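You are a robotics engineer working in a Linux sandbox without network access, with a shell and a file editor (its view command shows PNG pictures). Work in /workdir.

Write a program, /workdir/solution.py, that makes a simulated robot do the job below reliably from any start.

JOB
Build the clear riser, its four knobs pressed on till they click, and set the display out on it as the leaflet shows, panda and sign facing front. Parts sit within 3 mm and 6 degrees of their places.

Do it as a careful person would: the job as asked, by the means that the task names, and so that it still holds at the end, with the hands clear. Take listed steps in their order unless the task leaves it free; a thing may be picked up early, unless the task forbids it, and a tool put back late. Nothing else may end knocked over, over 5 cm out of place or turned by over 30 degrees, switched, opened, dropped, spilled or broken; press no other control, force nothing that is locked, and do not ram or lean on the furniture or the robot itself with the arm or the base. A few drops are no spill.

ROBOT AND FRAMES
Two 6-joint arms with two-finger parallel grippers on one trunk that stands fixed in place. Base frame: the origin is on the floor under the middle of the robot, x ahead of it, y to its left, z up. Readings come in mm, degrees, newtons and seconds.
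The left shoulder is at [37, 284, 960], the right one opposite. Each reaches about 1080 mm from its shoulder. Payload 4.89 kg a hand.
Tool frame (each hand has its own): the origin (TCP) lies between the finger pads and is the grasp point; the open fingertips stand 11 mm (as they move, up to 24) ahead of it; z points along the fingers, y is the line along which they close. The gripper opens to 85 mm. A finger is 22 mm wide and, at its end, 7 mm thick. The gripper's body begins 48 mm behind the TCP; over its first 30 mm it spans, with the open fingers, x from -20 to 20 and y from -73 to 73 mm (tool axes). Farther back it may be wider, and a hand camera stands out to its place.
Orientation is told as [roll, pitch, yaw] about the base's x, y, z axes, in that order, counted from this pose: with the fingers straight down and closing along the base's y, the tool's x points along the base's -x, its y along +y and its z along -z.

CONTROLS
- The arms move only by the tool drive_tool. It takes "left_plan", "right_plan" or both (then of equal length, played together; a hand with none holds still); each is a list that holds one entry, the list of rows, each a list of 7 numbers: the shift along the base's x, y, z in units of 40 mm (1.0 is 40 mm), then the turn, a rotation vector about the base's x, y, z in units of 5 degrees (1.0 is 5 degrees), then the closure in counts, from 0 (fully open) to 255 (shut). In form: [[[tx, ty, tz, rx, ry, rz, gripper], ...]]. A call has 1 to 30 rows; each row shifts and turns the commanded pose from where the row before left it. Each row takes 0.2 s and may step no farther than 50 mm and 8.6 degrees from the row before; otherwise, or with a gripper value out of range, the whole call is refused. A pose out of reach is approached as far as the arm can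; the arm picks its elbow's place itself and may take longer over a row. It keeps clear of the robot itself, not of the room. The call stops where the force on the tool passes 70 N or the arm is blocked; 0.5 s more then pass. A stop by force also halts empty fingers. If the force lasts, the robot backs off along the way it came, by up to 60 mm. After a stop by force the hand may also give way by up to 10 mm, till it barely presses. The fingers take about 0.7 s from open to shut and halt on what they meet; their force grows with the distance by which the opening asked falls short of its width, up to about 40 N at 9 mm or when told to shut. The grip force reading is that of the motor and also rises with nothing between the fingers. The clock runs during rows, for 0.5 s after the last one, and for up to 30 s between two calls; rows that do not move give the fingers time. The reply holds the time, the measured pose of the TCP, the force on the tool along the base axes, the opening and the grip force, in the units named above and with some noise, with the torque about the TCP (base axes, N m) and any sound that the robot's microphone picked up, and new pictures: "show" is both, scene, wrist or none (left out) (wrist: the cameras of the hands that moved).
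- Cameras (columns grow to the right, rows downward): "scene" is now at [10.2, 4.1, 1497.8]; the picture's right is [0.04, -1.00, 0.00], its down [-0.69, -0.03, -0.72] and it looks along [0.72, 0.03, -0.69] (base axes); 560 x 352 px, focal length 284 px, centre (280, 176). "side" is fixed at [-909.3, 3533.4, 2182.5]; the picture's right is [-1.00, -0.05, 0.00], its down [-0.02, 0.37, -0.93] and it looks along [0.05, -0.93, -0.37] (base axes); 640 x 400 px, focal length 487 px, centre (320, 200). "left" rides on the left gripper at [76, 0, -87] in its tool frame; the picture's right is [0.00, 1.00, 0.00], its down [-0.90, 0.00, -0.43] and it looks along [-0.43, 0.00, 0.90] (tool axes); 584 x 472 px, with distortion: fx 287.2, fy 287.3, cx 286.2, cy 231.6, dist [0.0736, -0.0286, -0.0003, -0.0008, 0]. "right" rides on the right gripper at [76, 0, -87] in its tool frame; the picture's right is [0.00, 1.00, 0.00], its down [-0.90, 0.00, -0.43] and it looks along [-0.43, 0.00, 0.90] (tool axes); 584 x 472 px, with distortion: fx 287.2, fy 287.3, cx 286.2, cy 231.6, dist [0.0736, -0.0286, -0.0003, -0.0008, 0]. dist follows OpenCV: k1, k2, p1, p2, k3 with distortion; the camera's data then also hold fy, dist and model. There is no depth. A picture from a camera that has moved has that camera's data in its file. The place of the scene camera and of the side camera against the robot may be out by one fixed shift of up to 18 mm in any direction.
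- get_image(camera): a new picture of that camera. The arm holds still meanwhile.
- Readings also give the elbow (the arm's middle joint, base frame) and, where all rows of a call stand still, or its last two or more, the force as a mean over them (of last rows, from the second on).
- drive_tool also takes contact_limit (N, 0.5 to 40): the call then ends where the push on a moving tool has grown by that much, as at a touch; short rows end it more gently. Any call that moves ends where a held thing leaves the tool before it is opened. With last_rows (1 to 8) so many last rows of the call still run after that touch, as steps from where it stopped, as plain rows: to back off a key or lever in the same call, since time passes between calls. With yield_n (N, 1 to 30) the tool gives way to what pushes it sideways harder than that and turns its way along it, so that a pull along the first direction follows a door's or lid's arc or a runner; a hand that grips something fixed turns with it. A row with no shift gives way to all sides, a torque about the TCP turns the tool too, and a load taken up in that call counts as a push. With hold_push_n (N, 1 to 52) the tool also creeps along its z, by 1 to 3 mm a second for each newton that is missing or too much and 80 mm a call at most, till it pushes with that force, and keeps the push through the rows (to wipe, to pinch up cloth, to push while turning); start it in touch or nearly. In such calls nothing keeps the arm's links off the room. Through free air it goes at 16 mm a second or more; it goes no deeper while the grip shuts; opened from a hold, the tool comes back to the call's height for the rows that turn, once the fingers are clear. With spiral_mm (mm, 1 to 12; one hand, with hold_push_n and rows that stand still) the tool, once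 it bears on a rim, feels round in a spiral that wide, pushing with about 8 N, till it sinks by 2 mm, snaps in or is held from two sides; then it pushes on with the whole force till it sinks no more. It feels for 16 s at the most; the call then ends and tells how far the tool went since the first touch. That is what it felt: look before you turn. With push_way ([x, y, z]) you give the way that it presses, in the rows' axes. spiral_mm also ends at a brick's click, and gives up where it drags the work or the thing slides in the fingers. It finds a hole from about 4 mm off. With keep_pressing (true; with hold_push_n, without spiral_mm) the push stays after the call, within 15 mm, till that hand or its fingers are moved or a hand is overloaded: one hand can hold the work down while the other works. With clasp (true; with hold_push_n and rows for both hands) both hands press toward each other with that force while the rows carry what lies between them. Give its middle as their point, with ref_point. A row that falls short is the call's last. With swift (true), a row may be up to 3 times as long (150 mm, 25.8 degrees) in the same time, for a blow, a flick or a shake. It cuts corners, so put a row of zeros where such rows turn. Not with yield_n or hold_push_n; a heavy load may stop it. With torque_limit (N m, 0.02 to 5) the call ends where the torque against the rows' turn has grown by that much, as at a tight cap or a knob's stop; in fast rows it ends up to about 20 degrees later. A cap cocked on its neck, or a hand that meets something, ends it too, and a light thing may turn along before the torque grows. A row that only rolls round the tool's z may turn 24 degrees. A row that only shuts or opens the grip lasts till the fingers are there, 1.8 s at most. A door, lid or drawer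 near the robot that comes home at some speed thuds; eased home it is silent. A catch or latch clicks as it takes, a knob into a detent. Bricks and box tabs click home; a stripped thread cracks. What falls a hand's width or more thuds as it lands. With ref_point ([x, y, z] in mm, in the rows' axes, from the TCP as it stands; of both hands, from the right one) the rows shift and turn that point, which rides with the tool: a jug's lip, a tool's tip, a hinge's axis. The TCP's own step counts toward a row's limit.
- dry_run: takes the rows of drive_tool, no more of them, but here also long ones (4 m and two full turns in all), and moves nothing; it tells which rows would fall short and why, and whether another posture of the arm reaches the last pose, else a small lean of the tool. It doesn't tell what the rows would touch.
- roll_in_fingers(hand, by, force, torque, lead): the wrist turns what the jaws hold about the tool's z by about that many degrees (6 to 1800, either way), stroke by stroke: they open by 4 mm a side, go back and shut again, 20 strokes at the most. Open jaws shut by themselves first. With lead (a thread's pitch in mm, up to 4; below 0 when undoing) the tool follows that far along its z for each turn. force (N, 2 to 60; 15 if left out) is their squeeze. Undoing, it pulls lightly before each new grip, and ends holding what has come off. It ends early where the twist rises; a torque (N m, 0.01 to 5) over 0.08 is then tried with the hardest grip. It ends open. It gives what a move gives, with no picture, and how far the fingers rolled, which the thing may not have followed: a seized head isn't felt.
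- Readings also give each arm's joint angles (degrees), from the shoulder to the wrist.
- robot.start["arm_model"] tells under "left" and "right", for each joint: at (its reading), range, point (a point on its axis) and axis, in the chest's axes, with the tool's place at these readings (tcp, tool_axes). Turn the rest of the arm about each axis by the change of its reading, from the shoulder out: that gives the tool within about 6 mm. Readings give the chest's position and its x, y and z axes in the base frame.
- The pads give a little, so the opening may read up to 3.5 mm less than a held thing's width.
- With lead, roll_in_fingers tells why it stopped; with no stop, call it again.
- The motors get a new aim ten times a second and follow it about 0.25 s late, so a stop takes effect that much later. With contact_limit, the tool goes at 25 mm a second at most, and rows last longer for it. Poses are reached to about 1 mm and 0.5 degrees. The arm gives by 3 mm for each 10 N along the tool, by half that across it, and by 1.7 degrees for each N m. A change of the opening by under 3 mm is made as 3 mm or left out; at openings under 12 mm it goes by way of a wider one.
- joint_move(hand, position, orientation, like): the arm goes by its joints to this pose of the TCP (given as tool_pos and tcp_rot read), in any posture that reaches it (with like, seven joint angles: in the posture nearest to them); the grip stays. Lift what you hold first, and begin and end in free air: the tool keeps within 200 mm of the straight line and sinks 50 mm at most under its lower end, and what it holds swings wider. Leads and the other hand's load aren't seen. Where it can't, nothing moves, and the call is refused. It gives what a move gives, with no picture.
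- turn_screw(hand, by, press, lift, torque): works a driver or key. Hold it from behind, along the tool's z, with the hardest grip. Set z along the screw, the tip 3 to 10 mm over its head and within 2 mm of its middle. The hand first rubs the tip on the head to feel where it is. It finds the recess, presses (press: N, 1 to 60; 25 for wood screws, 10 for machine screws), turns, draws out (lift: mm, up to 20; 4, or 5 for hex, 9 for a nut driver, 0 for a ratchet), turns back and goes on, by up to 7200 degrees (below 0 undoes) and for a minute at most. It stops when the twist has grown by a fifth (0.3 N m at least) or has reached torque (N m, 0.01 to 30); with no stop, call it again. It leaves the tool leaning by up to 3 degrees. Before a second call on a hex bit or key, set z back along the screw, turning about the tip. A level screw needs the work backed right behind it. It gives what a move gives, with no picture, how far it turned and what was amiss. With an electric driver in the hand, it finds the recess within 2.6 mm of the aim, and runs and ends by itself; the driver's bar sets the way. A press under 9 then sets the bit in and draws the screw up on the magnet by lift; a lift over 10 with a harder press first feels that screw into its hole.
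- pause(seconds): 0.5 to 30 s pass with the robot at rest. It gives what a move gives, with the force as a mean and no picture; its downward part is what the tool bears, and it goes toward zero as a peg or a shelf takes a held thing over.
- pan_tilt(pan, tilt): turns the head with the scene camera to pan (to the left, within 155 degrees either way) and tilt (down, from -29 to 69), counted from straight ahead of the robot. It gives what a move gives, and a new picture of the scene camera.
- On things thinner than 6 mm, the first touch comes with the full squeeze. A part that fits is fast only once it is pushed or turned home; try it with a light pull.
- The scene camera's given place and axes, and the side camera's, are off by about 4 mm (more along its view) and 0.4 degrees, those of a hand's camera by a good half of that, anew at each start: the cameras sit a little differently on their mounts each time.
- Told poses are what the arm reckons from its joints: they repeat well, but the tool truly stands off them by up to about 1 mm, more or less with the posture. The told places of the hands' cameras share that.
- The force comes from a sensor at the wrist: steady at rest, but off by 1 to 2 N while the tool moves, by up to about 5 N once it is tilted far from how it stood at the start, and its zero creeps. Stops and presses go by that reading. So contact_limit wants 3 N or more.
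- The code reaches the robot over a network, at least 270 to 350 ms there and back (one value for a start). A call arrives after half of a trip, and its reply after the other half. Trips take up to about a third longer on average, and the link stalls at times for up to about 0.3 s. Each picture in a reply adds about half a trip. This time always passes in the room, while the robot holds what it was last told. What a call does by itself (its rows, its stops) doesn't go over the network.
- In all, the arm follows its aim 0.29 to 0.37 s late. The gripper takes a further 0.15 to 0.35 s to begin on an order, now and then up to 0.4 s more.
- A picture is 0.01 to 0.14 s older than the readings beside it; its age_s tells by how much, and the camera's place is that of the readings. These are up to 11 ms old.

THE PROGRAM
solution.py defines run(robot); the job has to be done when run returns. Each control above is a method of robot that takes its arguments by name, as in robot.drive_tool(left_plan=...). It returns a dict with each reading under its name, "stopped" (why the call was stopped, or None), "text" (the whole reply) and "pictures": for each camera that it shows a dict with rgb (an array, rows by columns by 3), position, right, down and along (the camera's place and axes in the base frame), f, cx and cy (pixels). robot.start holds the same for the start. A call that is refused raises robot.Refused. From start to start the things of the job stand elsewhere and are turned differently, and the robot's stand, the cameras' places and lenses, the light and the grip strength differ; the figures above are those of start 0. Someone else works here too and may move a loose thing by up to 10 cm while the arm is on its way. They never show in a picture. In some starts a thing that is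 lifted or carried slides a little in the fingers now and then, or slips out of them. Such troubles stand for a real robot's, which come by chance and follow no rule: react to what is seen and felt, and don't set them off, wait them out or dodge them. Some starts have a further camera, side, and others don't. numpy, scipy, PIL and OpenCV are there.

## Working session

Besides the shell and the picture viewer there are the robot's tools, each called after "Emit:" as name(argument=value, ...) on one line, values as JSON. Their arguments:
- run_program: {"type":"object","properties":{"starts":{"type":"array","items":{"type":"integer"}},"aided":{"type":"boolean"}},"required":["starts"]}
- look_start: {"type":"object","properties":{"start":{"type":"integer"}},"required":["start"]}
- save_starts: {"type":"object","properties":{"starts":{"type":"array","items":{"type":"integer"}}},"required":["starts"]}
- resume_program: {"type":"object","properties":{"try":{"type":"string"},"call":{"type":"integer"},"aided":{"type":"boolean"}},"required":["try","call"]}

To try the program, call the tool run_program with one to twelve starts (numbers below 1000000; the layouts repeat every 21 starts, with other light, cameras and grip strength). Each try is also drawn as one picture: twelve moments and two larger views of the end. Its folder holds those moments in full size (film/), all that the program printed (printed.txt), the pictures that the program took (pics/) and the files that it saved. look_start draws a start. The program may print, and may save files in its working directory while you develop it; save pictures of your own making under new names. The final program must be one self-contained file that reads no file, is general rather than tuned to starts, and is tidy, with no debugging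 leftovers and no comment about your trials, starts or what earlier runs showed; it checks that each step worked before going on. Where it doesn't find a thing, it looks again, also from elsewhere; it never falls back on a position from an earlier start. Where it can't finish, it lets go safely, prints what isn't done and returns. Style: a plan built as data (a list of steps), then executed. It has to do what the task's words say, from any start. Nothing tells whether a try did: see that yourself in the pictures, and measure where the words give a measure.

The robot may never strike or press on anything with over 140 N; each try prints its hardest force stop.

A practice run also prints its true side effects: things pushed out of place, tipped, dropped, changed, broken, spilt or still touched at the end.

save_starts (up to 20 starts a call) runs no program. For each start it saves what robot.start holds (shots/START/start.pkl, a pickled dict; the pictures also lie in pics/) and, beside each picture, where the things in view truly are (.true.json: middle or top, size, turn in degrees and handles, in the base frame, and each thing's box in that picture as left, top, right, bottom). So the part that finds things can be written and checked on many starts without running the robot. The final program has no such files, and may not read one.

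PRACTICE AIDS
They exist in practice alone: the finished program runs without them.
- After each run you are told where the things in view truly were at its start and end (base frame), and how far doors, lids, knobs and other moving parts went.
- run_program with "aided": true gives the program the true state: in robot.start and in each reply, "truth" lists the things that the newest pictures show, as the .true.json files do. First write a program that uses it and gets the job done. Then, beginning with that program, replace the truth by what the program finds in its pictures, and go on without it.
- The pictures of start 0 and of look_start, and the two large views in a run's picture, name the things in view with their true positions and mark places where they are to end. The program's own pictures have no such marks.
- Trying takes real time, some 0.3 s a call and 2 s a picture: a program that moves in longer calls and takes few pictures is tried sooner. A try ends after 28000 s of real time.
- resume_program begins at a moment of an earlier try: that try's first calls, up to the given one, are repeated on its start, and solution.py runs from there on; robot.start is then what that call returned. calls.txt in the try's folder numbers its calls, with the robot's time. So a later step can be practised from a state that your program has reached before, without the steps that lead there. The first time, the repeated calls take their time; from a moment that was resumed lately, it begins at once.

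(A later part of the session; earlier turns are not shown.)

```bash
cd /workdir && cat src/f_scene.py && sed -n 1,250p src/g_job.py
```

```text
# ----------------------------------------------------------------------------- what stands where

INVENTORY = ["plinth", "rack", "leaflet", "red tub", "green tub", "yellow tin", "orange tin",
             "blue tin", "sign in holder", "panda", "dish", *["truffle"] * 3, *["knob"] * 4, "deck"]
FLOORS = {"plinth": PLINTH_TOP, "rack": RACK_TOP, "deck": DECK_TOP, "dish": DISH_FLOOR}


class Scene:
    """What is known of the table and the things on it."""

    def __init__(self):
        self.sides, self.things = None, []

    def all(self, kind):
        return [thing for thing in self.things if thing.kind == kind]

    def one(self, kind):
        return self.all(kind)[0]

    def riders(self, base):
        """The thing itself and, after it, everything that stands on it."""
        return [base] + [thing for thing in self.things
                         if thing is not base and thing.rides_on(base)]

    def without(self, *things):
        return [thing for thing in self.things if thing not in things and not thing.lost]

    def inland(self, points):
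        """How far the points lie inside the table's edges."""
        return -(points[..., :2] @ self.sides[:, :2].T + self.sides[:, 2]).max(-1)

    def sharpen(self, thing, views, reaches=(5, 3, 2, 2)):
        """Refine the pose of a resting thing by its edges, and by those of the parts set in it."""
        group = [rider for rider in self.riders(thing) if rider is thing or rider.rim]
        turn = 10 if thing.shows_yaw and not (thing.measured and len(views) == 1) else 0
        return refine(group, views, self.without(*group), [4, 4, 0, 0, 0, turn], reaches)

    def confirm(self, thing, views):
        """Whether the views show the thing about where it should be; if so, update its pose."""
        matcher = Matcher(thing, views, self.without(thing), thing.rest)
        expected, fits = thing.pose, []
        starts = [expected]
        if not thing.measured:
            spot = matcher.climb(expected @ inverse(matcher.rest), 3, 4 * thing.shows_yaw)
            starts.append(spot @ matcher.rest)
        for thing.pose in starts:
            fits.append((*self.sharpen(thing, views), thing.pose))
        count, share, pose = max(fits, key=lambda fit: fit[0])
        likeness = matcher.likeness(pose @ inverse(matcher.rest))
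        there = count >= 10 and (share > 0.5 or share > 0.3 and (likeness > 0.55 or count > 100))
        if thing.measured and len(views) == 1:
            # One picture only touches up a measured pose: the more it shows, the more it counts.
            shift = place_of(pose) - place_of(expected)
            there = there and (length(shift) < 2.5 or count > 150)
            pose = frame(shift * count / (count + 60)) @ expected
        thing.pose = pose if there else expected
        return there

    def ground(self, thing, step):
        """A grid of the spots on which the thing could lie, and what is under each."""
        spots = table_grid(step)
        under = np.full(spots.shape[:2], None)
        for base in self.without(*self.riders(thing)):
            if base.kind in FLOORS and base.shape.radius > thing.shape.radius:
                top = base.pose[2, 3] + FLOORS[base.kind]
                local = apply(inverse(base.pose), spots)
                over = (abs(local[..., :2]) < base.shape.points.max(0)[:2]).all(-1)
                over &= spots[..., 2] < top
                spots[over, 2], under[over] = top, base
        return spots, under

    def matches(self, thing, views, rests, near, within, skip=()):
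        """For each way of resting, the seat that suits the thing's colours best: within a
        distance of a point, but not around the points to skip. The likeliest comes first."""
        step = 5 if thing.kind in ("deck", "post") else float(np.clip(thing.shape.radius / 5, 4, 16))
        spots, under = self.ground(thing, step)
        allowed = (self.inland(spots) > 8) & (length(spots[..., :2] - near[:2]) < within)
        for point in skip:
            allowed &= length(spots[..., :2] - point[:2]) > (45 if thing.kind == "post" else 15)
        found = []
        for rest in rests:
            matcher = Matcher(thing, views, self.without(*self.riders(thing)), rest)
            spot = matcher.search(spots, allowed, step)
            if spot is None or self.inland(place_of(spot)) < 0 or matcher.likeness(spot, 0.1) < 0.42:
                continue
            base, pose = under.flat[length(spots - place_of(spot)).argmin()], spot @ matcher.rest
            found.append((matcher.score(spot), Seat(base, inverse(base.pose) @ pose if base else pose)))
        return [seat for _, seat in sorted(found, key=lambda entry: -entry[0])]

    def discover(self, thing, views, rests=("upright",), near=Z, within=np.inf, skip=()):
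        """Search the views for the thing; tells whether it was found."""
        seats = self.matches(thing, views, rests, near, within, skip)
        if seats:
            seats[0].receive(thing)
            self.sharpen(thing, views)
        if seats and thing.kind == "leaflet":       # its drawings make the colours a rough guide
            starts = thing.pose @ level(*grid(0, (-15, 0, 15), 0, range(-12, 13, 6)))
            best_fit(thing, starts, views, self.without(thing), 0.3, (15, 15, 0, 0, 0, 10))
        return bool(seats)

    def identify(self, thing, views):
        """Settle how a thing rests: of all the ways that its colours allow, it is the one whose
        outlines meet the most edges in close views. Tells whether they meet enough."""
        def turns(vectors):
            return [nudged(frame(), [0, 0, 0, *turn], thing.centre) @ thing.pose for turn in vectors]

        def rate(weight):
            counts, shares = np.transpose([self.recount(thing, view) for view in views])
            fits.append((weight * counts @ shares, counts @ shares / max(counts.sum(), 1), thing.seat))

        if thing.kind == "post":
            return read_post(thing, views, [other for other in self.without(thing)
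                                            if other.kind != "leaflet"])
        fits, radius = [], thing.shape.radius
        for seat in self.matches(thing, views, thing.shape.rests, thing.centre, radius + 10):
            seat.receive(thing)
            yaws = np.arange(0, 360, (30 if radius < 20 else 180) if thing.lies else 360)
            for thing.pose in turns(np.outer(yaws, Z)):
                self.sharpen(thing, views, (8, 5, 3))
                rate(1)
        if not fits:
            return False
        max(fits, key=lambda fit: fit[0])[2].receive(thing)
        if thing.lies and radius > 30:
            # One side of it may be propped up on something.
            tilted = np.array(turns(12 * about(Z, np.arange(0, 360, 45))[:, :3, 0]))
            best_fit(thing, raised(tilted, radius / 6), views, self.without(thing))
            rate(0.85)
        _, share, seat = max(fits, key=lambda fit: fit[0])
        seat.receive(thing)
        if thing.kind == "sign":
            read_sign(thing, views[0])
        return share > 0.45

    def stuck(self, thing, views):
        """Whether the views show the thing aslant in the mouth of its hole; if so, update its pose."""
        seat = thing.pose
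        tilt, azimuth = grid((8, 16, 24), range(0, 360, 30))
        starts = raised(seat, thing.rim - 4) @ turned(tilt[:, None] * about(Z, azimuth)[:, :3, 0])
        fitted = best_fit(thing, starts, views, self.without(thing), 0.6)
        return fitted and length(place_of(thing.pose) - place_of(seat)) < thing.rim + 5

    def recount(self, thing, view):
        """How many outline points of the thing meet edges, and what share, after a small shift."""
        pose, group = thing.pose, self.riders(thing)
        result = refine(group, [view], self.without(*group), [1.5, 1.5, 0, 0, 0, 0], (4, 2))
        thing.pose = pose
        return result

    def free_spots(self, thing, near, reserved=()):
        """Well spread spots on the table with room for the thing, the nearest first."""
        relief = Relief(self.without(thing) + list(reserved))
        room = cv2.distanceTransform(np.uint8(relief.heights[0] == 0), cv2.DIST_L2, 3)
        spots = table_grid(10).reshape(-1, 3)
        room = room[tuple(relief.cells(spots).T)] - thing.shape.radius
        tools = frame(spots + 70 * Z) @ DOWN
        reached = np.maximum(posture(1, tools)[0], posture(-1, tools)[0]) > 15
        cost = length(spots[:, :2] - near[:2]) - 4 * room.clip(max=60)
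        cost[(room < 16) | (self.inland(spots) < 55) | ~reached] = np.inf
        while np.isfinite(cost).any():
            spot = spots[cost.argmin()]
            yield spot
            cost[length(spots - spot) < 70] = np.inf

    def in_the_way(self, thing, paths, margin):
        """For each path of a sliding thing, which of the other things it comes too near."""
        others = self.without(*self.riders(thing))
        limit = thing.shape.points.max(0)[:2] + margin
        hits = []
        for other in others:
            points = apply(other.pose, thing_skin(other.shape)[:, :3])
            points = points[points[:, 2] < TABLE + 70] * (1, 1, 0)
            edge = trace(points[ConvexHull(points[:, :2]).vertices], 12)
            hits.append((abs(apply(inverse(paths), edge)[..., :2]) < limit).all(-1).any((-1, -2)))
        return others, np.transpose(hits)

# ------------------------------------------------------------------------------------- the job

OVERVIEW = {1: [(620, 480, 0), (830, 420, -8), (700, 150, -3)],
            -1: [(720, -450, -3), (830, -200, -8), (620, -80, 0)]}
# Where along the deck the camera looks, from how far, and the tool's yaw and pitch.
CALIBRATION = [(110, 260, -70, 0), (110, 185, -40, 8), (-80, 185, -40, -8), (-80, 260, 20, 0),
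               (-80, 185, 70, 8), (110, 185, 70, -8), (110, 260, 130, 0), (20, 200, 140, -12)]
HIGH = TABLE + 170                              # the fingers pass over any loose thing from here
PEGS = ["post", *[f"{colour} tin" for colour in SOCKETS]]     # these can stick in their holes


class Failure(Exception):
    """The job cannot go on."""


class Job:
    """The robot's skills, and what it knows."""

    def __init__(self, robot):
        self.hands = {1: Hand(robot, "left", 1), -1: Hand(robot, "right", -1)}
        self.scene, self.first_views = Scene(), []
        self.placed, self.clicked = {}, set()

    # ---- moving about

    def travel(self, hand, goal, gap=25):
        """Bring the hand, with what it holds, over the goal and clear of everything."""
        body = np.vstack([gripper_skin(round(opening)) for opening in (hand.opening, hand.asked)])
        if hand.held:
            load = thing_skin(hand.held.shape)
            body = np.vstack([body, np.c_[apply(inverse(hand.grasp), load[:, :3]), load[:, 3]]])
        carried = self.scene.riders(hand.held) if hand.held else []
        relief = Relief([thing for thing in self.scene.things if thing not in carried])
        path = relief.route(hand.side, hand.tool, goal, body, gap)
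        hand.go(path[:2] + path[3::2] + path[-1:], 20 if hand.held else 49)

    def park(self, hand):
        rest = tool_pose((630, 520 * hand.side, 1060), (0, 0, 0))
        if length(place_of(hand.tool) - place_of(rest)) > 10:
            self.travel(hand, rest)

    def use(self, side):
        """The hand of this side, once the other one is out of its way."""
        self.park(self.hands[-side])
        return self.hands[side]

    def view_from(self, hand, pose):
        self.travel(hand, pose)
        return hand.look()

    def overview(self, side):
        hand = self.use(side)
        return [self.view_from(hand, tool_pose((x, y, 1080), (0, pitch, 0)))
                for x, y, pitch in OVERVIEW[side]]

    def look_around(self, point, distance, pitch, yaws):
        """Views of a point from several sides."""
        busy = [side for side, hand in self.hands.items() if hand.held]
        hand = self.use(busy[0] if busy else 1 if point[1] > 0 else -1)
        if not busy:
            hand.asked = OPEN
        return [self.view_from(hand, vantage(point, distance, (0, pitch, yaw))) for yaw in yaws]

    # ---- finding things

    def survey(self):
        views = self.first_views = []
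        for side, hand in self.hands.items():
            views += self.overview(side)
            hand.lens.grey = balance(views[-3:])
        self.scene.sides = ConvexHull(table_outline(views)).equations
        self.scene.things = [Thing(kind, frame(), lost=True) for kind in INVENTORY]
        for thing in self.scene.things:
            thing.lost = not self.scene.discover(thing, views)

    def list_parts(self):
        """Add the posts, which stand in their rack, and the sign, which stands in its holder."""
        rack, holder = self.scene.one("rack"), self.scene.one("sign in holder")
        front = 0 if holder.pose[0, 1] > 0 else 180
        self.scene.things += [Thing("sign", holder.pose @ level(0, 0, 6, front), holder, 12)]
        self.scene.things += [Thing("post", rack.pose @ level(x, y, 5), rack, 13)
                              for x, y in RACK_HOLES]

    def lookouts(self, last):
        """Ever more views in which to search, each with how far from the last place to do so."""
        if self.scene.inland(last) > -50:
            yield self.look_around(last, 330, -5, (-60, 0, 60)), 220
        yield self.overview(1) + self.overview(-1), np.inf
        for y, x in product((-420, -140, 140, 420), (700, 950)):
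            yield self.look_around(np.array([x, y, TABLE]), 330, -10, (-100, 100)), np.inf

    def search(self, thing):
        """Look for a lost thing: on the seats that it may still be on, around where it was,
        and then all over the table."""
        last, mistaken = thing.centre * (1, 1, 0) + TABLE * Z, []
        for hand in self.hands.values():
            if hand.tool[2, 3] < HIGH:
                self.travel(hand, raised(hand.tool, HIGH - hand.tool[2, 3]))
        for seat in thing.seats:
            near = length(place_of(seat.pose)[:2] - last[:2]) < 100
            if near and (seat.rim or thing.kind not in PORTABLE):
                seat.receive(thing)
                views = self.look_around(thing.centre, 190 + thing.shape.radius / 2, -15, (-50, 50))
                if thing.on:
                    self.see(thing.on, *views)
                if self.sits(thing, views) or thing.kind in PEGS and self.scene.stuck(thing, views):
                    thing.lost = False
                    return
        for views, within in self.lookouts(last):
            for _ in range(3):
                if not self.scene.discover(thing, views, thing.shape.rests, last, within, mistaken):
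                    break
                mistaken.append(thing.centre)
                if self.examine(thing):
                    return
        raise Failure(f"the {thing.kind} is nowhere to be seen")

    def examine(self, thing):
        """Whether close views from all round show the thing; they tell how it rests."""
        thing.lost = False
        stance = (170, 0) if thing.kind == "post" else (min(130 + 2 * thing.shape.radius, 330), -18)
        views = self.look_around(thing.centre, *stance, (-120, -40, 40, 120))
        thing.lost = not self.scene.identify(thing, views)
        return not thing.lost

    def sits(self, thing, views):
        """Whether the views show the thing on the seat that it was given."""
        seat = thing.pose
        thing.lost = not self.scene.confirm(thing, views)
        if thing.rim and thing.kind != "deck":
            thing.pose = seat
        return not thing.lost

    def see(self, thing, *views):
        """Update the pose of a thing that should be in the views."""
        if not self.scene.confirm(thing, views):
            thing.lose()
            raise Setback(f"the {thing.kind} is not where it was")

    def glance(self, hand, base):
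        """Update the pose of what is under the hand, from higher up if too little of it shows."""
        here, view = hand.tool, hand.look()
        if not self.scene.confirm(base, [view]):
            view = self.view_from(hand, raised(here, 110))
            self.see(base, view)
            self.travel(hand, here, 16)
        return view

    def look_about(self, point):
        """Check that the things on the table around a point still stand where they did."""
        views = self.look_around(point, 330, -5, (-60, 0, 60))
        for thing in self.scene.without():
            near = thing.on is None and length(thing.centre - point) < 170
            if near and not self.scene.confirm(thing, views):
                thing.lose()

    def look_at_ends(self, thing, hand):
        ends = apply(thing.pose, [(-110, 20, 20), (110, 20, 20)])
        return [self.view_from(hand, vantage(end, 270, (0, -5, 0))) for end in ends]

    def measure(self, thing, hand):
        """Fix the pose of the plinth or of the deck."""
        views = self.look_at_ends(thing, hand)
        self.see(thing, *views)
        thing.measured = True
        return views

    def calibrate(self, side):
        deck, hand = self.scene.one("deck"), self.use(side)
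        middle = deck.centre * (1, 1, 0) + TABLE * Z
        views = [self.view_from(hand, vantage(middle + side * along * Y, far, (0, pitch, -side * yaw)))
                 for along, far, yaw, pitch in CALIBRATION]
        self.scene.sharpen(deck, views, (12, 8, 5))
        if calibrate(deck, views, self.scene.without(deck)) < 1000:
            hand.lens.error = np.zeros(7)
            deck.lose()
            raise Setback("the pictures of the deck disagree")

    def review(self):
        """Go over the first pictures again, now that the cameras are known better."""
        for view in self.first_views:
            view.correct()
        for thing in self.scene.without(self.scene.one("deck")):
            if thing.on is None:
                self.scene.confirm(thing, self.first_views)

    # ---- taking, carrying and setting down

    def plan(self, thing, goal, start=None):
        """The best move of a thing to the goal, from where it is or from another pose."""
        others = self.scene.without(*self.scene.riders(thing))
        if start is not None:
            thing = Thing(thing.kind, start)
        before = Relief(others if thing.kind == "plinth" else others + self.scene.riders(thing))
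        return choose_move(thing, goal, before, Relief(others), handles(thing.kind, thing.rest))

    def take(self, thing, move):
        hand = self.use(move.side)
        hand.asked, planned = move.opening, thing.pose
        self.travel(hand, planned @ move.grasp)
        seen = thing.on if thing.rim and thing.kind != "deck" else thing
        if seen.kind != "post":             # a lying post hardly shows from here
            self.glance(hand, seen)
        if length(place_of(thing.pose) - place_of(planned)) > 12 \
                or angle_between(thing.pose, planned) > 12:
            raise Setback(f"the {thing.kind} has moved")
        grip = thing.pose @ move.grasp
        thing.misses += 1
        if hand.lower(grip, limit=6) > 2.5:
            self.look_about(thing.centre)
            thing.lose()
            raise Setback(f"the fingers met something above the {thing.kind}")
        hand.move_fingers(move.handle.width - move.handle.squeeze)
        if abs(hand.opening - move.handle.width) > min(move.handle.squeeze - 1.3, 3.5):
            hand.move_fingers(move.opening)
            self.travel(hand, hand.tool)
            thing.lose()
            raise Setback(f"the fingers did not close on the {thing.kind} as they should")
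        miss = inverse(grip) @ hand.tool
        hand.grasp = move.grasp @ frame(place_of(miss) * (1, 0, 1))
        hand.held, hand.handle, hand.tries = thing, move.handle, 0
        if seen.kind == "sign in holder":
            seen.kind = "holder"
        thing.seats = [thing.seat]
        thing.attach(None)
        thing.rim, thing.measured, thing.misses = 0, False, 0
        return hand

    def release(self, hand):
        hand.held, width = None, hand.opening
        hand.move_fingers(width + hand.handle.gap)
        if hand.opening < width + 2.5:
            hand.move_fingers(width + hand.handle.gap + 4)
        self.travel(hand, hand.tool)

    def insert(self, hand, goal, rim):
        """Lower the held thing into its hole or onto its peg."""
        def home():
            return hand.tool[2, 3] - (goal @ hand.grasp)[2, 3] < 3

        def sink():
            hand.lower(goal @ hand.grasp, rim + 8)
            if not home():
                hand.press(8)
            return home()

        if sink():
            return
        # It has missed, or it has slid down in the fingers: a touch beside the seat tells which.
```

```bash
cd /workdir && sed -n 251,570p src/g_job.py; cat dev.py
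```

```text
        hand.rise(rim + 6)
        beside = frame(6 * hand.tool[:3, 1] + rim * Z) @ goal
        slid = max(hand.lower(beside @ hand.grasp, 45), 0)
        hand.grasp = raised(hand.grasp, slid)
        hand.rise(6)
        if not sink():
            hand.press(10, spiral_mm=5)
        if not home():
            raise Setback(f"the {hand.held.kind} does not go down into its place")

    def set_down(self, hand, seat):
        """Bring the held thing to the seat, let go of it there and look at it."""
        thing = self.use(hand.side).held
        self.travel(hand, seat.pose @ hand.grasp, np.clip(hand.slack() + 5, 18, 52))
        if thing.kind == "deck":
            best_fit(thing, raised(thing.pose, [0, -6, -12, -18]), [hand.look()], [])
            hand.grasp = inverse(thing.pose) @ hand.tool
        elif seat.base:
            self.glance(hand, seat.base)
        hand.clicked = False
        if seat.rim:
            self.insert(hand, seat.pose, seat.rim)
        else:
            hand.lower(raised(seat.pose @ hand.grasp, hand.handle.hover), 10)
        if hand.clicked:
            self.clicked.add(thing)
        seat.receive(thing)
        self.release(hand)
        if not self.check(hand, thing):
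            raise Setback(f"the {thing.kind} is not where it was put")

    def check(self, hand, thing):
        """Whether a thing that the hand has just let go of is where it should be."""
        if thing.on is None:
            return self.examine(thing)
        if thing.kind == "deck":
            seat, views = thing.seat, self.look_at_ends(thing, hand)
            thing.lost = not best_fit(thing, raised(thing.pose, [0, 6, 12]), views, [])
            if seat.holds(thing):
                seat.receive(thing)
        elif thing.kind == "sign":
            view = self.view_from(hand, vantage(thing.centre, 190, (0, -20, 0)))
            if self.sits(thing, [view]):
                read_sign(thing, view)
        else:
            self.sits(thing, [self.glance(hand, thing.on)])
        return not thing.lost

    def deliver(self, hand):
        """Set the held thing down: on its goal or, after two tries, back where it came from;
        failing that too, on whatever is under it."""
        thing, choice = hand.held, hand.tries // 2
        hand.tries += 1
        if choice < len(thing.seats):
            self.set_down(hand, thing.seats[choice])
            return
        height = apply(thing.pose, thing.shape.points)[:, 2].min() - TABLE
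        hand.lower(raised(hand.tool, -height))
        self.release(hand)
        thing.lost = True

    def carry(self, thing, move, seat):
        hand = self.take(thing, move)
        thing.seats.insert(0, Seat(seat.base, seat.place @ move.spin, seat.rim))
        self.deliver(hand)

    def transfer(self, thing, seat):
        """Move the thing to the seat if that can be done at once, else to a spot on the way.
        A thing that has fallen over is first stood up, if it can stand."""
        fallen = thing.rest != "upright" and thing.shape.rests[0] == "upright"
        if thing.kind == "sign" and thing.pose[2, 1] > 0.5:     # face down, it goes in backwards
            seat = Seat(seat.base, seat.place @ about(Z, 180), seat.rim)
        move = None if fallen else self.plan(thing, seat.pose)
        if move and thing.kind == "deck":
            self.measure(seat.base, self.use(move.side))
        if move:
            self.carry(thing, move, seat)
        elif not self.relay(thing, None if fallen else seat.pose):
            self.clear_around(thing)

    def relay(self, thing, goal=None, reserved=()):
        """Carry the thing to a free spot on the table, if there is one from which it can get to
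        the goal or, without one, onto its feet. Tells whether there was."""
        near = thing.centre if goal is None else place_of(goal)
        spots = list(islice(self.scene.free_spots(thing, near, reserved), 10))
        rests = [rest for rest in thing.shape.rests if rest in ("upright", *LYING)]
        for rest, spot, yaw in product(rests[:1] if thing.rest == "upright" else rests,
                                       spots, (-90, 0, 90, 180)):
            seat = Seat(None, level(*spot, yaw) @ thing.shape.resting(rest))
            move = self.plan(thing, seat.pose)
            goals = level(*spot, [-90, 0, 90, 180]) if goal is None else [goal]
            if move and any(self.plan(thing, onward, seat.pose) for onward in goals):
                self.carry(thing, move, seat)
                return True
        return False

    # ---- making room

    def clear(self, blockers, room):
        """Carry the first of the blockers that can be taken out of the room that a thing needs."""
        if not any(self.relay(blocker, reserved=room) for blocker in blockers):
            raise Failure(f"there is no way to get at the {room[0].kind}")

    def clear_around(self, thing):
        """Make room for the fingers by moving the nearest loose thing."""
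        gaps = {other: length(other.centre - thing.centre) - other.shape.radius - thing.shape.radius
                for other in self.scene.without(thing) if other.loose}
        room = [Thing(thing.kind, pose) for pose in level(*grid((-50, 50), (-50, 50), 0)) @ thing.pose]
        self.clear([other for other in sorted(gaps, key=gaps.get) if gaps[other] < 45], room)

    def slide(self, thing, goals, costs):
        """Drag the thing over the table to the cheapest goal, or clear one thing from its way."""
        share = np.linspace(0, 1, 25)
        index, bulge_x, bulge_y = grid(range(len(goals)), (0, -40, 40), (0, -50, 50, -100, 100))
        places = np.linspace(place_of(thing.pose), place_of(goals[index]), 25, axis=1)
        places += np.c_[bulge_x, bulge_y, 0 * index][:, None] * np.sin(np.pi * share)[:, None]
        yaws = yaw_of(thing.pose) + np.outer(wrap(yaw_of(goals[index]) - yaw_of(thing.pose)), share)
        paths = frame(places) @ about(Z, yaws)
        others, blocked = self.scene.in_the_way(thing, paths[:, 2:], 7)
        movable = np.array([other.loose for other in others])
        cost = costs[index] + np.hypot(bulge_x, bulge_y) / 60 + blocked @ np.where(movable, 3, 100)
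        cost += 0.7 * self.scene.in_the_way(thing, paths[:, -1:], 25)[1].sum(1)
        best = cost.argmin()
        path, blockers = paths[best], list(compress(others, blocked[best] & movable))
        if (blocked[best] & ~movable).any():
            raise Failure(f"there is no room to slide the {thing.kind}")
        if blockers:
            self.clear(blockers, [Thing(thing.kind, pose) for pose in path[::3]])
            return
        move = self.plan(thing, path[-1])
        if move is None:
            raise Failure(f"there is no way to take the {thing.kind}")
        hand = self.take(thing, move)
        thing.seats = []
        drift = place_of(thing.pose) - place_of(path[0])
        hand.go(frame(np.outer(1 - share, drift))[1:] @ path[1:] @ hand.grasp, 12)
        self.release(hand)
        thing.pose = level(*thing.pose[:2, 3], TABLE, yaw_of(thing.pose))
        self.see(thing, self.view_from(hand, raised(hand.tool, 70)))

    # ---- the steps; those that return False have done a part of their work and are called again

    def park_deck(self):
        deck = self.scene.one("deck")
        yaw = -90 if deck.pose[0, 1] > 0 else 90
        spare = self.scene.inland(place_of(deck.pose) * X) - (30 if yaw < 0 else 42)
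        if abs(spare) < 6 and abs(yaw_of(deck.pose) - yaw) < 2.5:
            return True
        sideways = np.arange(-60, 61, 20)
        self.slide(deck, level(deck.pose[0, 3] - spare, deck.pose[1, 3] + sideways, TABLE, yaw),
                   abs(sideways) / 40)
        return False

    def draw_plinth(self):
        plinth, deck = self.scene.one("plinth"), self.scene.one("deck")
        x = deck.pose[0, 3] + (182 if deck.pose[0, 1] > 0 else 165)
        ys = np.arange(-60, 141, 10)
        self.slide(plinth, level(x, ys, TABLE, -90), ((ys - 55) / 55) ** 2)
        return abs(plinth.pose[0, 3] - x) < 10 and abs(yaw_of(plinth.pose) + 90) < 5

    def look_ahead(self, steps):
        """Bring forward any part that those set up before it would keep the hands from."""
        def cost(thing, relief):
            move = choose_move(thing, thing.pose, relief, relief, handles(thing.kind, thing.rest))
            return move.cost if move else np.inf

        standing = [self.scene.one(kind) for kind in ("plinth", "rack", "leaflet")]
        now = Relief(standing)
        for kind, base, place, _ in (step.details for step in steps):
            for thing in self.scene.all(kind):
                if thing.loose and cost(thing, Relief(standing)) > cost(thing, now) + 12:
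                    if not self.relay(thing, reserved=[thing, *standing]):
                        self.clear_around(thing)
                    return False
            under = next(thing for thing in standing if thing.kind == base)
            standing.append(Thing(kind, under.pose @ level(*place)))
        return True

    def gauge(self, kind):
        self.measure(self.scene.one(kind), self.use(1))

    def put(self, kind, base, place, rim):
        seat = Seat(self.scene.one(base), level(*place), rim)
        taken = [thing for key, thing in self.placed.items() if key != (kind, place)]
        thing = min((thing for thing in self.scene.all(kind) if thing not in taken),
                    key=lambda thing: length(thing.centre - place_of(seat.pose)))
        if not seat.holds(thing):
            self.transfer(thing, seat)
            return False
        self.placed[kind, place] = thing
        return True

    def press_knob(self, place):
        knob = self.placed["knob", place]
        if knob in self.clicked:
            return
        relief = Relief(self.scene.without(knob))
        move = choose_move(knob, knob.pose, relief, relief, [KNOB_TOP])
        if move is None:
            raise Failure("there is no way to reach the knob")
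        hand = self.use(move.side)
        hand.asked, hand.clicked = 0, False
        self.travel(hand, knob.pose @ move.grasp)
        self.glance(hand, knob.on)
        if abs(hand.lower(raised(knob.pose @ move.grasp, -6), 14) - 6) > 4:
            raise Setback("the fingertips do not bear on the knob")
        for force in (20, 35, 50):
            reached = hand.press(force, 2)
            if hand.clicked:
                break
        self.travel(hand, hand.tool)
        if not hand.clicked and reached < 46:
            raise Setback("the knob has not clicked")

    def look_over(self, steps):
        """Look at everything on the deck again, and go through these steps once more."""
        deck = self.scene.one("deck")
        views = self.measure(deck, self.use(1 if self.hands[1].tool[1, 3] < 400 else -1))
        for thing in self.scene.riders(deck)[1:]:
            self.see(thing, *views)
        return all(step.action(self, *step.details) for step in steps)

    def finish(self):
        for hand in self.hands.values():
            self.park(hand)

    # ---- keeping at it

    def recover(self):
        """Find again what is lost, and set down what is still held."""
        for thing in self.scene.things:
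            if thing.lost:
                self.search(thing)
        for hand in self.hands.values():
            if hand.held:
                self.deliver(hand)

    def attempt(self, step):
        for _ in range(20):
            try:
                self.recover()
                if step.action(self, *step.details) in (None, True):
                    return
            except Setback as setback:
                print(f"{step.title}: {setback}; trying again")
        raise Failure("too many attempts")

    def give_up(self):
        """Put back what is held and move the hands clear."""
        for hand in self.hands.values():
            hand.tries = max(hand.tries, 2)
            while hand.held and hand.tries < 8:
                with suppress(Setback):
                    self.deliver(hand)
        with suppress(Setback):
            self.finish()


@dataclass(frozen=True)
class Step:
    title: str
    action: object
    details: tuple = ()


def put(title, kind, base, at, height, rim=0):
    return Step(title, Job.put, (kind, base, (*at, height), rim))


POST_FOOT = 7
LOOSE_KNOB = POST_FOOT + SHOULDER + DECK_TOP + 1.4
RISER = [
    *[put(f"stand post {n} in the plinth", "post", "plinth", at, POST_FOOT, rim=13)
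      for n, at in enumerate(POST_HOLES, 1)],
    put("stand the sign in its slot", "sign", "plinth", SLOT, PLINTH_TOP, rim=12),
    *[put(f"set the {colour} tin in its socket", f"{colour} tin", "plinth", at, 6, rim=14)
      for colour, at in SOCKETS.items()],
    put("lay the deck on the posts", "deck", "plinth", (0, 35.5), POST_FOOT + SHOULDER, rim=15),
    *[put(f"set knob {n} on its post", "knob", "plinth", at, LOOSE_KNOB, rim=8.5)
      for n, at in enumerate(POST_HOLES, 1)],
]
DISPLAY = [
    *[put(f"set the {kind} on its mark", kind, "deck", MARKS[kind], DECK_TOP)
      for kind in ("green tub", "red tub", "dish", "panda")],
    *[put(f"lay truffle {n} in the dish", "truffle", "dish", (0, y), DISH_FLOOR)
      for n, y in enumerate((29, 0, -29), 1)],
]
PLAN = [
    Step("find the parts", Job.survey),
    Step("count the posts and the sign", Job.list_parts),
    Step("calibrate the right camera", Job.calibrate, (-1,)),
    Step("calibrate the left camera", Job.calibrate, (1,)),
    Step("place the parts more exactly", Job.review),
    Step("slide the deck to the table's edge", Job.park_deck),
    Step("draw the plinth within reach", Job.draw_plinth),
    Step("bring forward what the riser would shut off", Job.look_ahead, (RISER + DISPLAY,)),
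    Step("measure the plinth", Job.gauge, ("plinth",)),
    *RISER,
    *[Step(f"press knob {n} till it clicks", Job.press_knob, ((*at, LOOSE_KNOB),))
      for n, at in enumerate(POST_HOLES, 1)],
    Step("measure the deck", Job.gauge, ("deck",)),
    *DISPLAY,
    Step("look the display over", Job.look_over, (DISPLAY,)),
    Step("move the hands clear", Job.finish),
]


def run(robot):
    job = Job(robot)
    for index, step in enumerate(PLAN):
        try:
            job.attempt(step)
        except Failure as failure:
            job.give_up()
            print(f"Stopped: {failure}. Not done:", "; ".join(step.title for step in PLAN[index:]))
            return
    print("The riser is built and the display is set out.")


# ======================= development hook (not part of the final program)
import pickle as _pk, time as _time, traceback as _tb, builtins as _bi, os as _os
np.set_printoptions(precision=1, suppress=True, linewidth=220)
_LOG = open('log.txt', 'w'); _S = dict(n=0, t=0, pic=0, job=None, truth=[], hist=[])
def _log(*a): _bi.print('%6.1f' % _S['t'], *a, file=_LOG, flush=True)
def print(*a): _log('PRINT', *a); _S['hist'].append(' '.join(map(str, a))[:110])
_NAMES = {'sign in holder': 'sign', 'holder': 'rest', 'rack': 'block'}
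def _err(thing):
    c = [o for o in _S['truth'] if _NAMES.get(thing.kind, thing.kind).split()[-1] in o['name']]
    if thing.kind != 'rack': c = [o for o in c if 'block' not in o['name'] and ('rest' not in o['name']) == (thing.kind != 'holder')]
    if not c: return 'no truth'
    m = apply(thing.pose, [thing.shape.middle if thing.kind != 'sign in holder' else (0, 0, 36)])[0]
    o = min(c, key=lambda o: length(o['centre'] - m)); r = thing.shape.repeat
    return 'err %s yaw %.1f tilt %.1f/%s' % (m - o['centre'], ((yaw_of(thing.pose) - o['yaw'] + r / 2) % r - r / 2) * (r > 15), tilt_of(thing.pose), o.get('tilt'))
class _Spy:
    def __init__(s, r): s.r = r; s.start = r.start
    def __getattr__(s, name):
        def call(**kw):
            _S['n'] += 1
            if _S['n'] > _S.get('budget', 1100): raise RuntimeError('call budget')
            rep = getattr(s.r, name)(**kw)
            _S['t'] = rep.get('t', _S['t'])
            if name == 'get_image': _S['truth'] = rep.get('truth') or []
            elif name == 'drive_tool':
                h = 'left' if 'left_plan' in kw else 'right'; rows = np.array(kw[h + '_plan'][0])
                extra = [l for l in rep['text'].split('\n') if not l.startswith(('t:', 'left', 'right', 'chest', 'head'))]
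                _log('  #%d' % _S['n'], h[0], len(rows), 'd', rows[:, :3].sum(0) * 40, 'g', int(rows[0, 6]), {k: v for k, v in kw.items() if 'plan' not in k and k != 'push_way'} or '',
                     '->', rep[h + '_tool_pos'], 'F', rep[h + '_contact_force'], 'w', rep[h + '_grip_width'], rep[h + '_grasp_force'], ' | '.join(extra).replace('the force on the tool changed by as much as was asked; the commanded pose now lies on the row\'s line, as far along as the tool got', 'TOUCH').replace(' (left hand)', '').replace(' (right hand)', '')[:300])
            return rep
        return call
def _wrap(cls, name, after=None, before=None):
    f = getattr(cls, name)
    def g(*a, **k):
        t0 = _time.process_time()
        if before: before(*a, **k)
        r = f(*a, **k)
        if after: after(r, _time.process_time() - t0, *a, **k)
        return r
    setattr(cls, name, g)
def _state():
    j = _S['job']
    return [(t.kind, t.pose, j.scene.things.index(t.on) if t.on else None, t.rest, t.lost, (t.rim, t.measured, [(_ix(s.base), s.place, s.rim) for s in t.seats])) for t in j.scene.things]
def _ix(t): return _S['job'].scene.things.index(t) if t else None
def _looked(v, dt, hand):
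    import sys
    _S['pic'] += 1; j = _S['job']; fr = sys._getframe(2); tag = fr.f_code.co_name
    while tag in ('view_from', 'look_around', 'glance') or '<' in tag: fr = fr.f_back; tag = fr.f_code.co_name
    name = 'p%03d_%s_%s' % (_S['pic'], tag, hand.name[0]); _log('  look', name, ('held ' + _err(hand.held)) if hand.held else '')
    p = dict(v.picture); p['rgb'] = cv2.imencode('.png', p['rgb'])[1]
    _pk.dump(dict(picture=p, tool=hand.tool, opening=hand.opening, error=hand.lens.error, grey=hand.lens.grey, truth=_S['truth'], things=_state(), step=_S.get('step'), call=_S['n'],
                  sides=j.scene.sides if j.scene else None, held=j.scene.things.index(hand.held) if hand.held else None, grasp=hand.grasp, asked=hand.asked,
                  lenses={h.name[0]: (h.lens.error, h.lens.grey) for h in j.hands.values()}, placed={k: j.scene.things.index(t) for k, t in j.placed.items()},
                  handle=hand.handle and vars(hand.handle), clicked=[_ix(t) for t in j.clicked]), open(name + '.pkl', 'wb'))
_wrap(Hand, 'look', _looked)
_wrap(Matcher, 'likeness', lambda r, dt, m, *a: _S.update(like=r))
_wrap(Scene, 'sharpen', lambda r, dt, *a: _S.setdefault('fits', []).append(r))
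_wrap(Scene, 'confirm', lambda r, dt, s, t, v: _log('  confirm', t.kind, r, 'n %d share %.2f like %.2f' % (*max(_S['fits'], key=lambda f: f[0]), _S.get('like', 0)), place_of(t.pose), '%.1f' % yaw_of(t.pose), _err(t)), lambda *a: _S.update(fits=[]))
_wrap(Scene, 'identify', lambda r, dt, s, t, *a: _log('  identify', t.kind, r, t.rest, place_of(t.pose), '%.1f' % yaw_of(t.pose), _err(t), '%.1fs' % dt))
_wrap(Scene, 'discover', lambda r, dt, s, t, *a, **k: _log('  discover', t.kind, r, t.rest, 'like %.2f' % _S.get('like', 0), place_of(t.pose), '%.1f' % yaw_of(t.pose), _err(t) if len(a) > 1 else '', '%.1fs' % dt))
_refine = refine
def refine(things, views, others, spread, *a):
    p0 = things[0].pose; r = _refine(things, views, others, spread, *a)
    if spread[2]: _log('  refine', things[0].kind, 'n %d share %.2f' % r, 'change', place_of(things[0].pose) - place_of(p0), Rotation.from_matrix(things[0].pose[:3, :3] @ p0[:3, :3].T).as_rotvec(degrees=True), _err(things[0]))
    return r
def _planned(m, dt, j, t, goal, start=None):
    f = lambda T: 'lean %.0f roll %.0f spare %.0f' % (tilt_of(T @ DOWN), posture(m.side, T)[1], posture(m.side, T)[0])
    m and start is None and _log("  plan", t.kind, t.rest, place_of(t.pose), '->', place_of(goal), '%s c%.1f w%.0f o%.0f | %s | %s' % ('LR'[m.side < 0], m.cost, m.handle.width, m.opening, f(t.pose @ m.grasp), f(goal @ m.spin @ m.grasp)) if m else None, '%.1fs' % dt)
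_wrap(Job, 'plan', _planned)
_wrap(Job, 'attempt', None, lambda j, s: (_S.update(job=j, step=s.title), _log('STEP', s.title, 'call', _S['n'])))
_calibrate = calibrate
def calibrate(*a):
    r = _calibrate(*a); _log('  calibrated %d' % r, np.round(a[1][0].lens.error, 2).tolist(), place_of(a[0].pose), '%.2f' % yaw_of(a[0].pose)); return r
_run = run
def run(robot):
    try: _run(_Spy(robot))
    except Exception: _log(_tb.format_exc()); _bi.print(_tb.format_exc()[-160:])
    _log('END cpu %.0f' % _time.process_time(), 'calls', _S['n'], 'pics', _S['pic'])
    _pk.dump(_state(), open('end.pkl', 'wb')); _bi.print(len(_S['hist']) - 1, 'setbacks;', _S['hist'][-1:])
def _grade(T):
    get = lambda n: [o for o in T if n in o['name'] and 'block' not in o['name'] and 'rest' not in o['name']]
    pl = get('plinth')[0]; P = level(*pl['centre'][:2], 0, pl['yaw']); loc = lambda o: apply(inverse(P), [o['centre']])[0]
    d = lambda k: (MARKS[k][0], MARKS[k][1] + 35.5)
    want = [('post', (*a, 803), None) for a in POST_HOLES] + [('tin', (*a, 776.8), None) for a in SOCKETS.values()] + [('knob', (*a, 859), None) for a in POST_HOLES]
    pairs = [(np.array(w[:2]), min(get(n), key=lambda o: length(loc(o) - w))['centre'][:2]) for n, w, _ in want[:7] if get(n)]
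    pairs = [(a, b) for a, b in pairs if length(apply(P, [(*a, 0)])[0, :2] - b) < 5]
    if len(pairs) > 2:
        f = least_squares(lambda v: np.concatenate([apply(P @ level(v[0], v[1], 0, v[2]), [(*a, 0)])[0, :2] - b for a, b in pairs] + [v * .2]), np.zeros(3)).x; P = P @ level(f[0], f[1], 0, f[2])
    want += [('sign', (*SLOT, 790), 360), ('deck', (0, 35.5, 860), 360), ('tub', (*d('green tub'), 894), 180), ('tub', (*d('red tub'), 894), 180), ('panda', (*d('panda'), 890), 360), ('dish', (*d('dish'), 860), 180)]
    want += [('truffle', (d('dish')[0], d('dish')[1] + y, 863.8), None) for y in (29, 0, -29)]; out = []
    for n, w, rep in want:
        if not get(n): out.append(n + ' unseen'); continue
        o = min(get(n), key=lambda o: length(loc(o) - w)); e = loc(o) - w; y = ((o['yaw'] - yaw_of(P) + rep / 2) % rep - rep / 2) if rep else 0
        bad = length(e) > 3 or abs(y) > 6 or o.get('tilt', 0) > 6
        if bad or length(e) > 1.8 or abs(y) > 3: out.append('%s%s %s y%.0f t%s' % ('BAD ' * int(bad), n, e.round(1).tolist() if length(e) < 15 else 'far', y, o.get('tilt', 0)))
    return '; '.join(out) or 'all within 1.8'
_run2 = run
def run(robot):
    _run2(robot)
    T = robot.get_image(camera='scene').get('truth')
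    if T: _pk.dump(T, open('endtruth.pkl', 'wb')); _log('PRINT GRADE', _grade(T))
```

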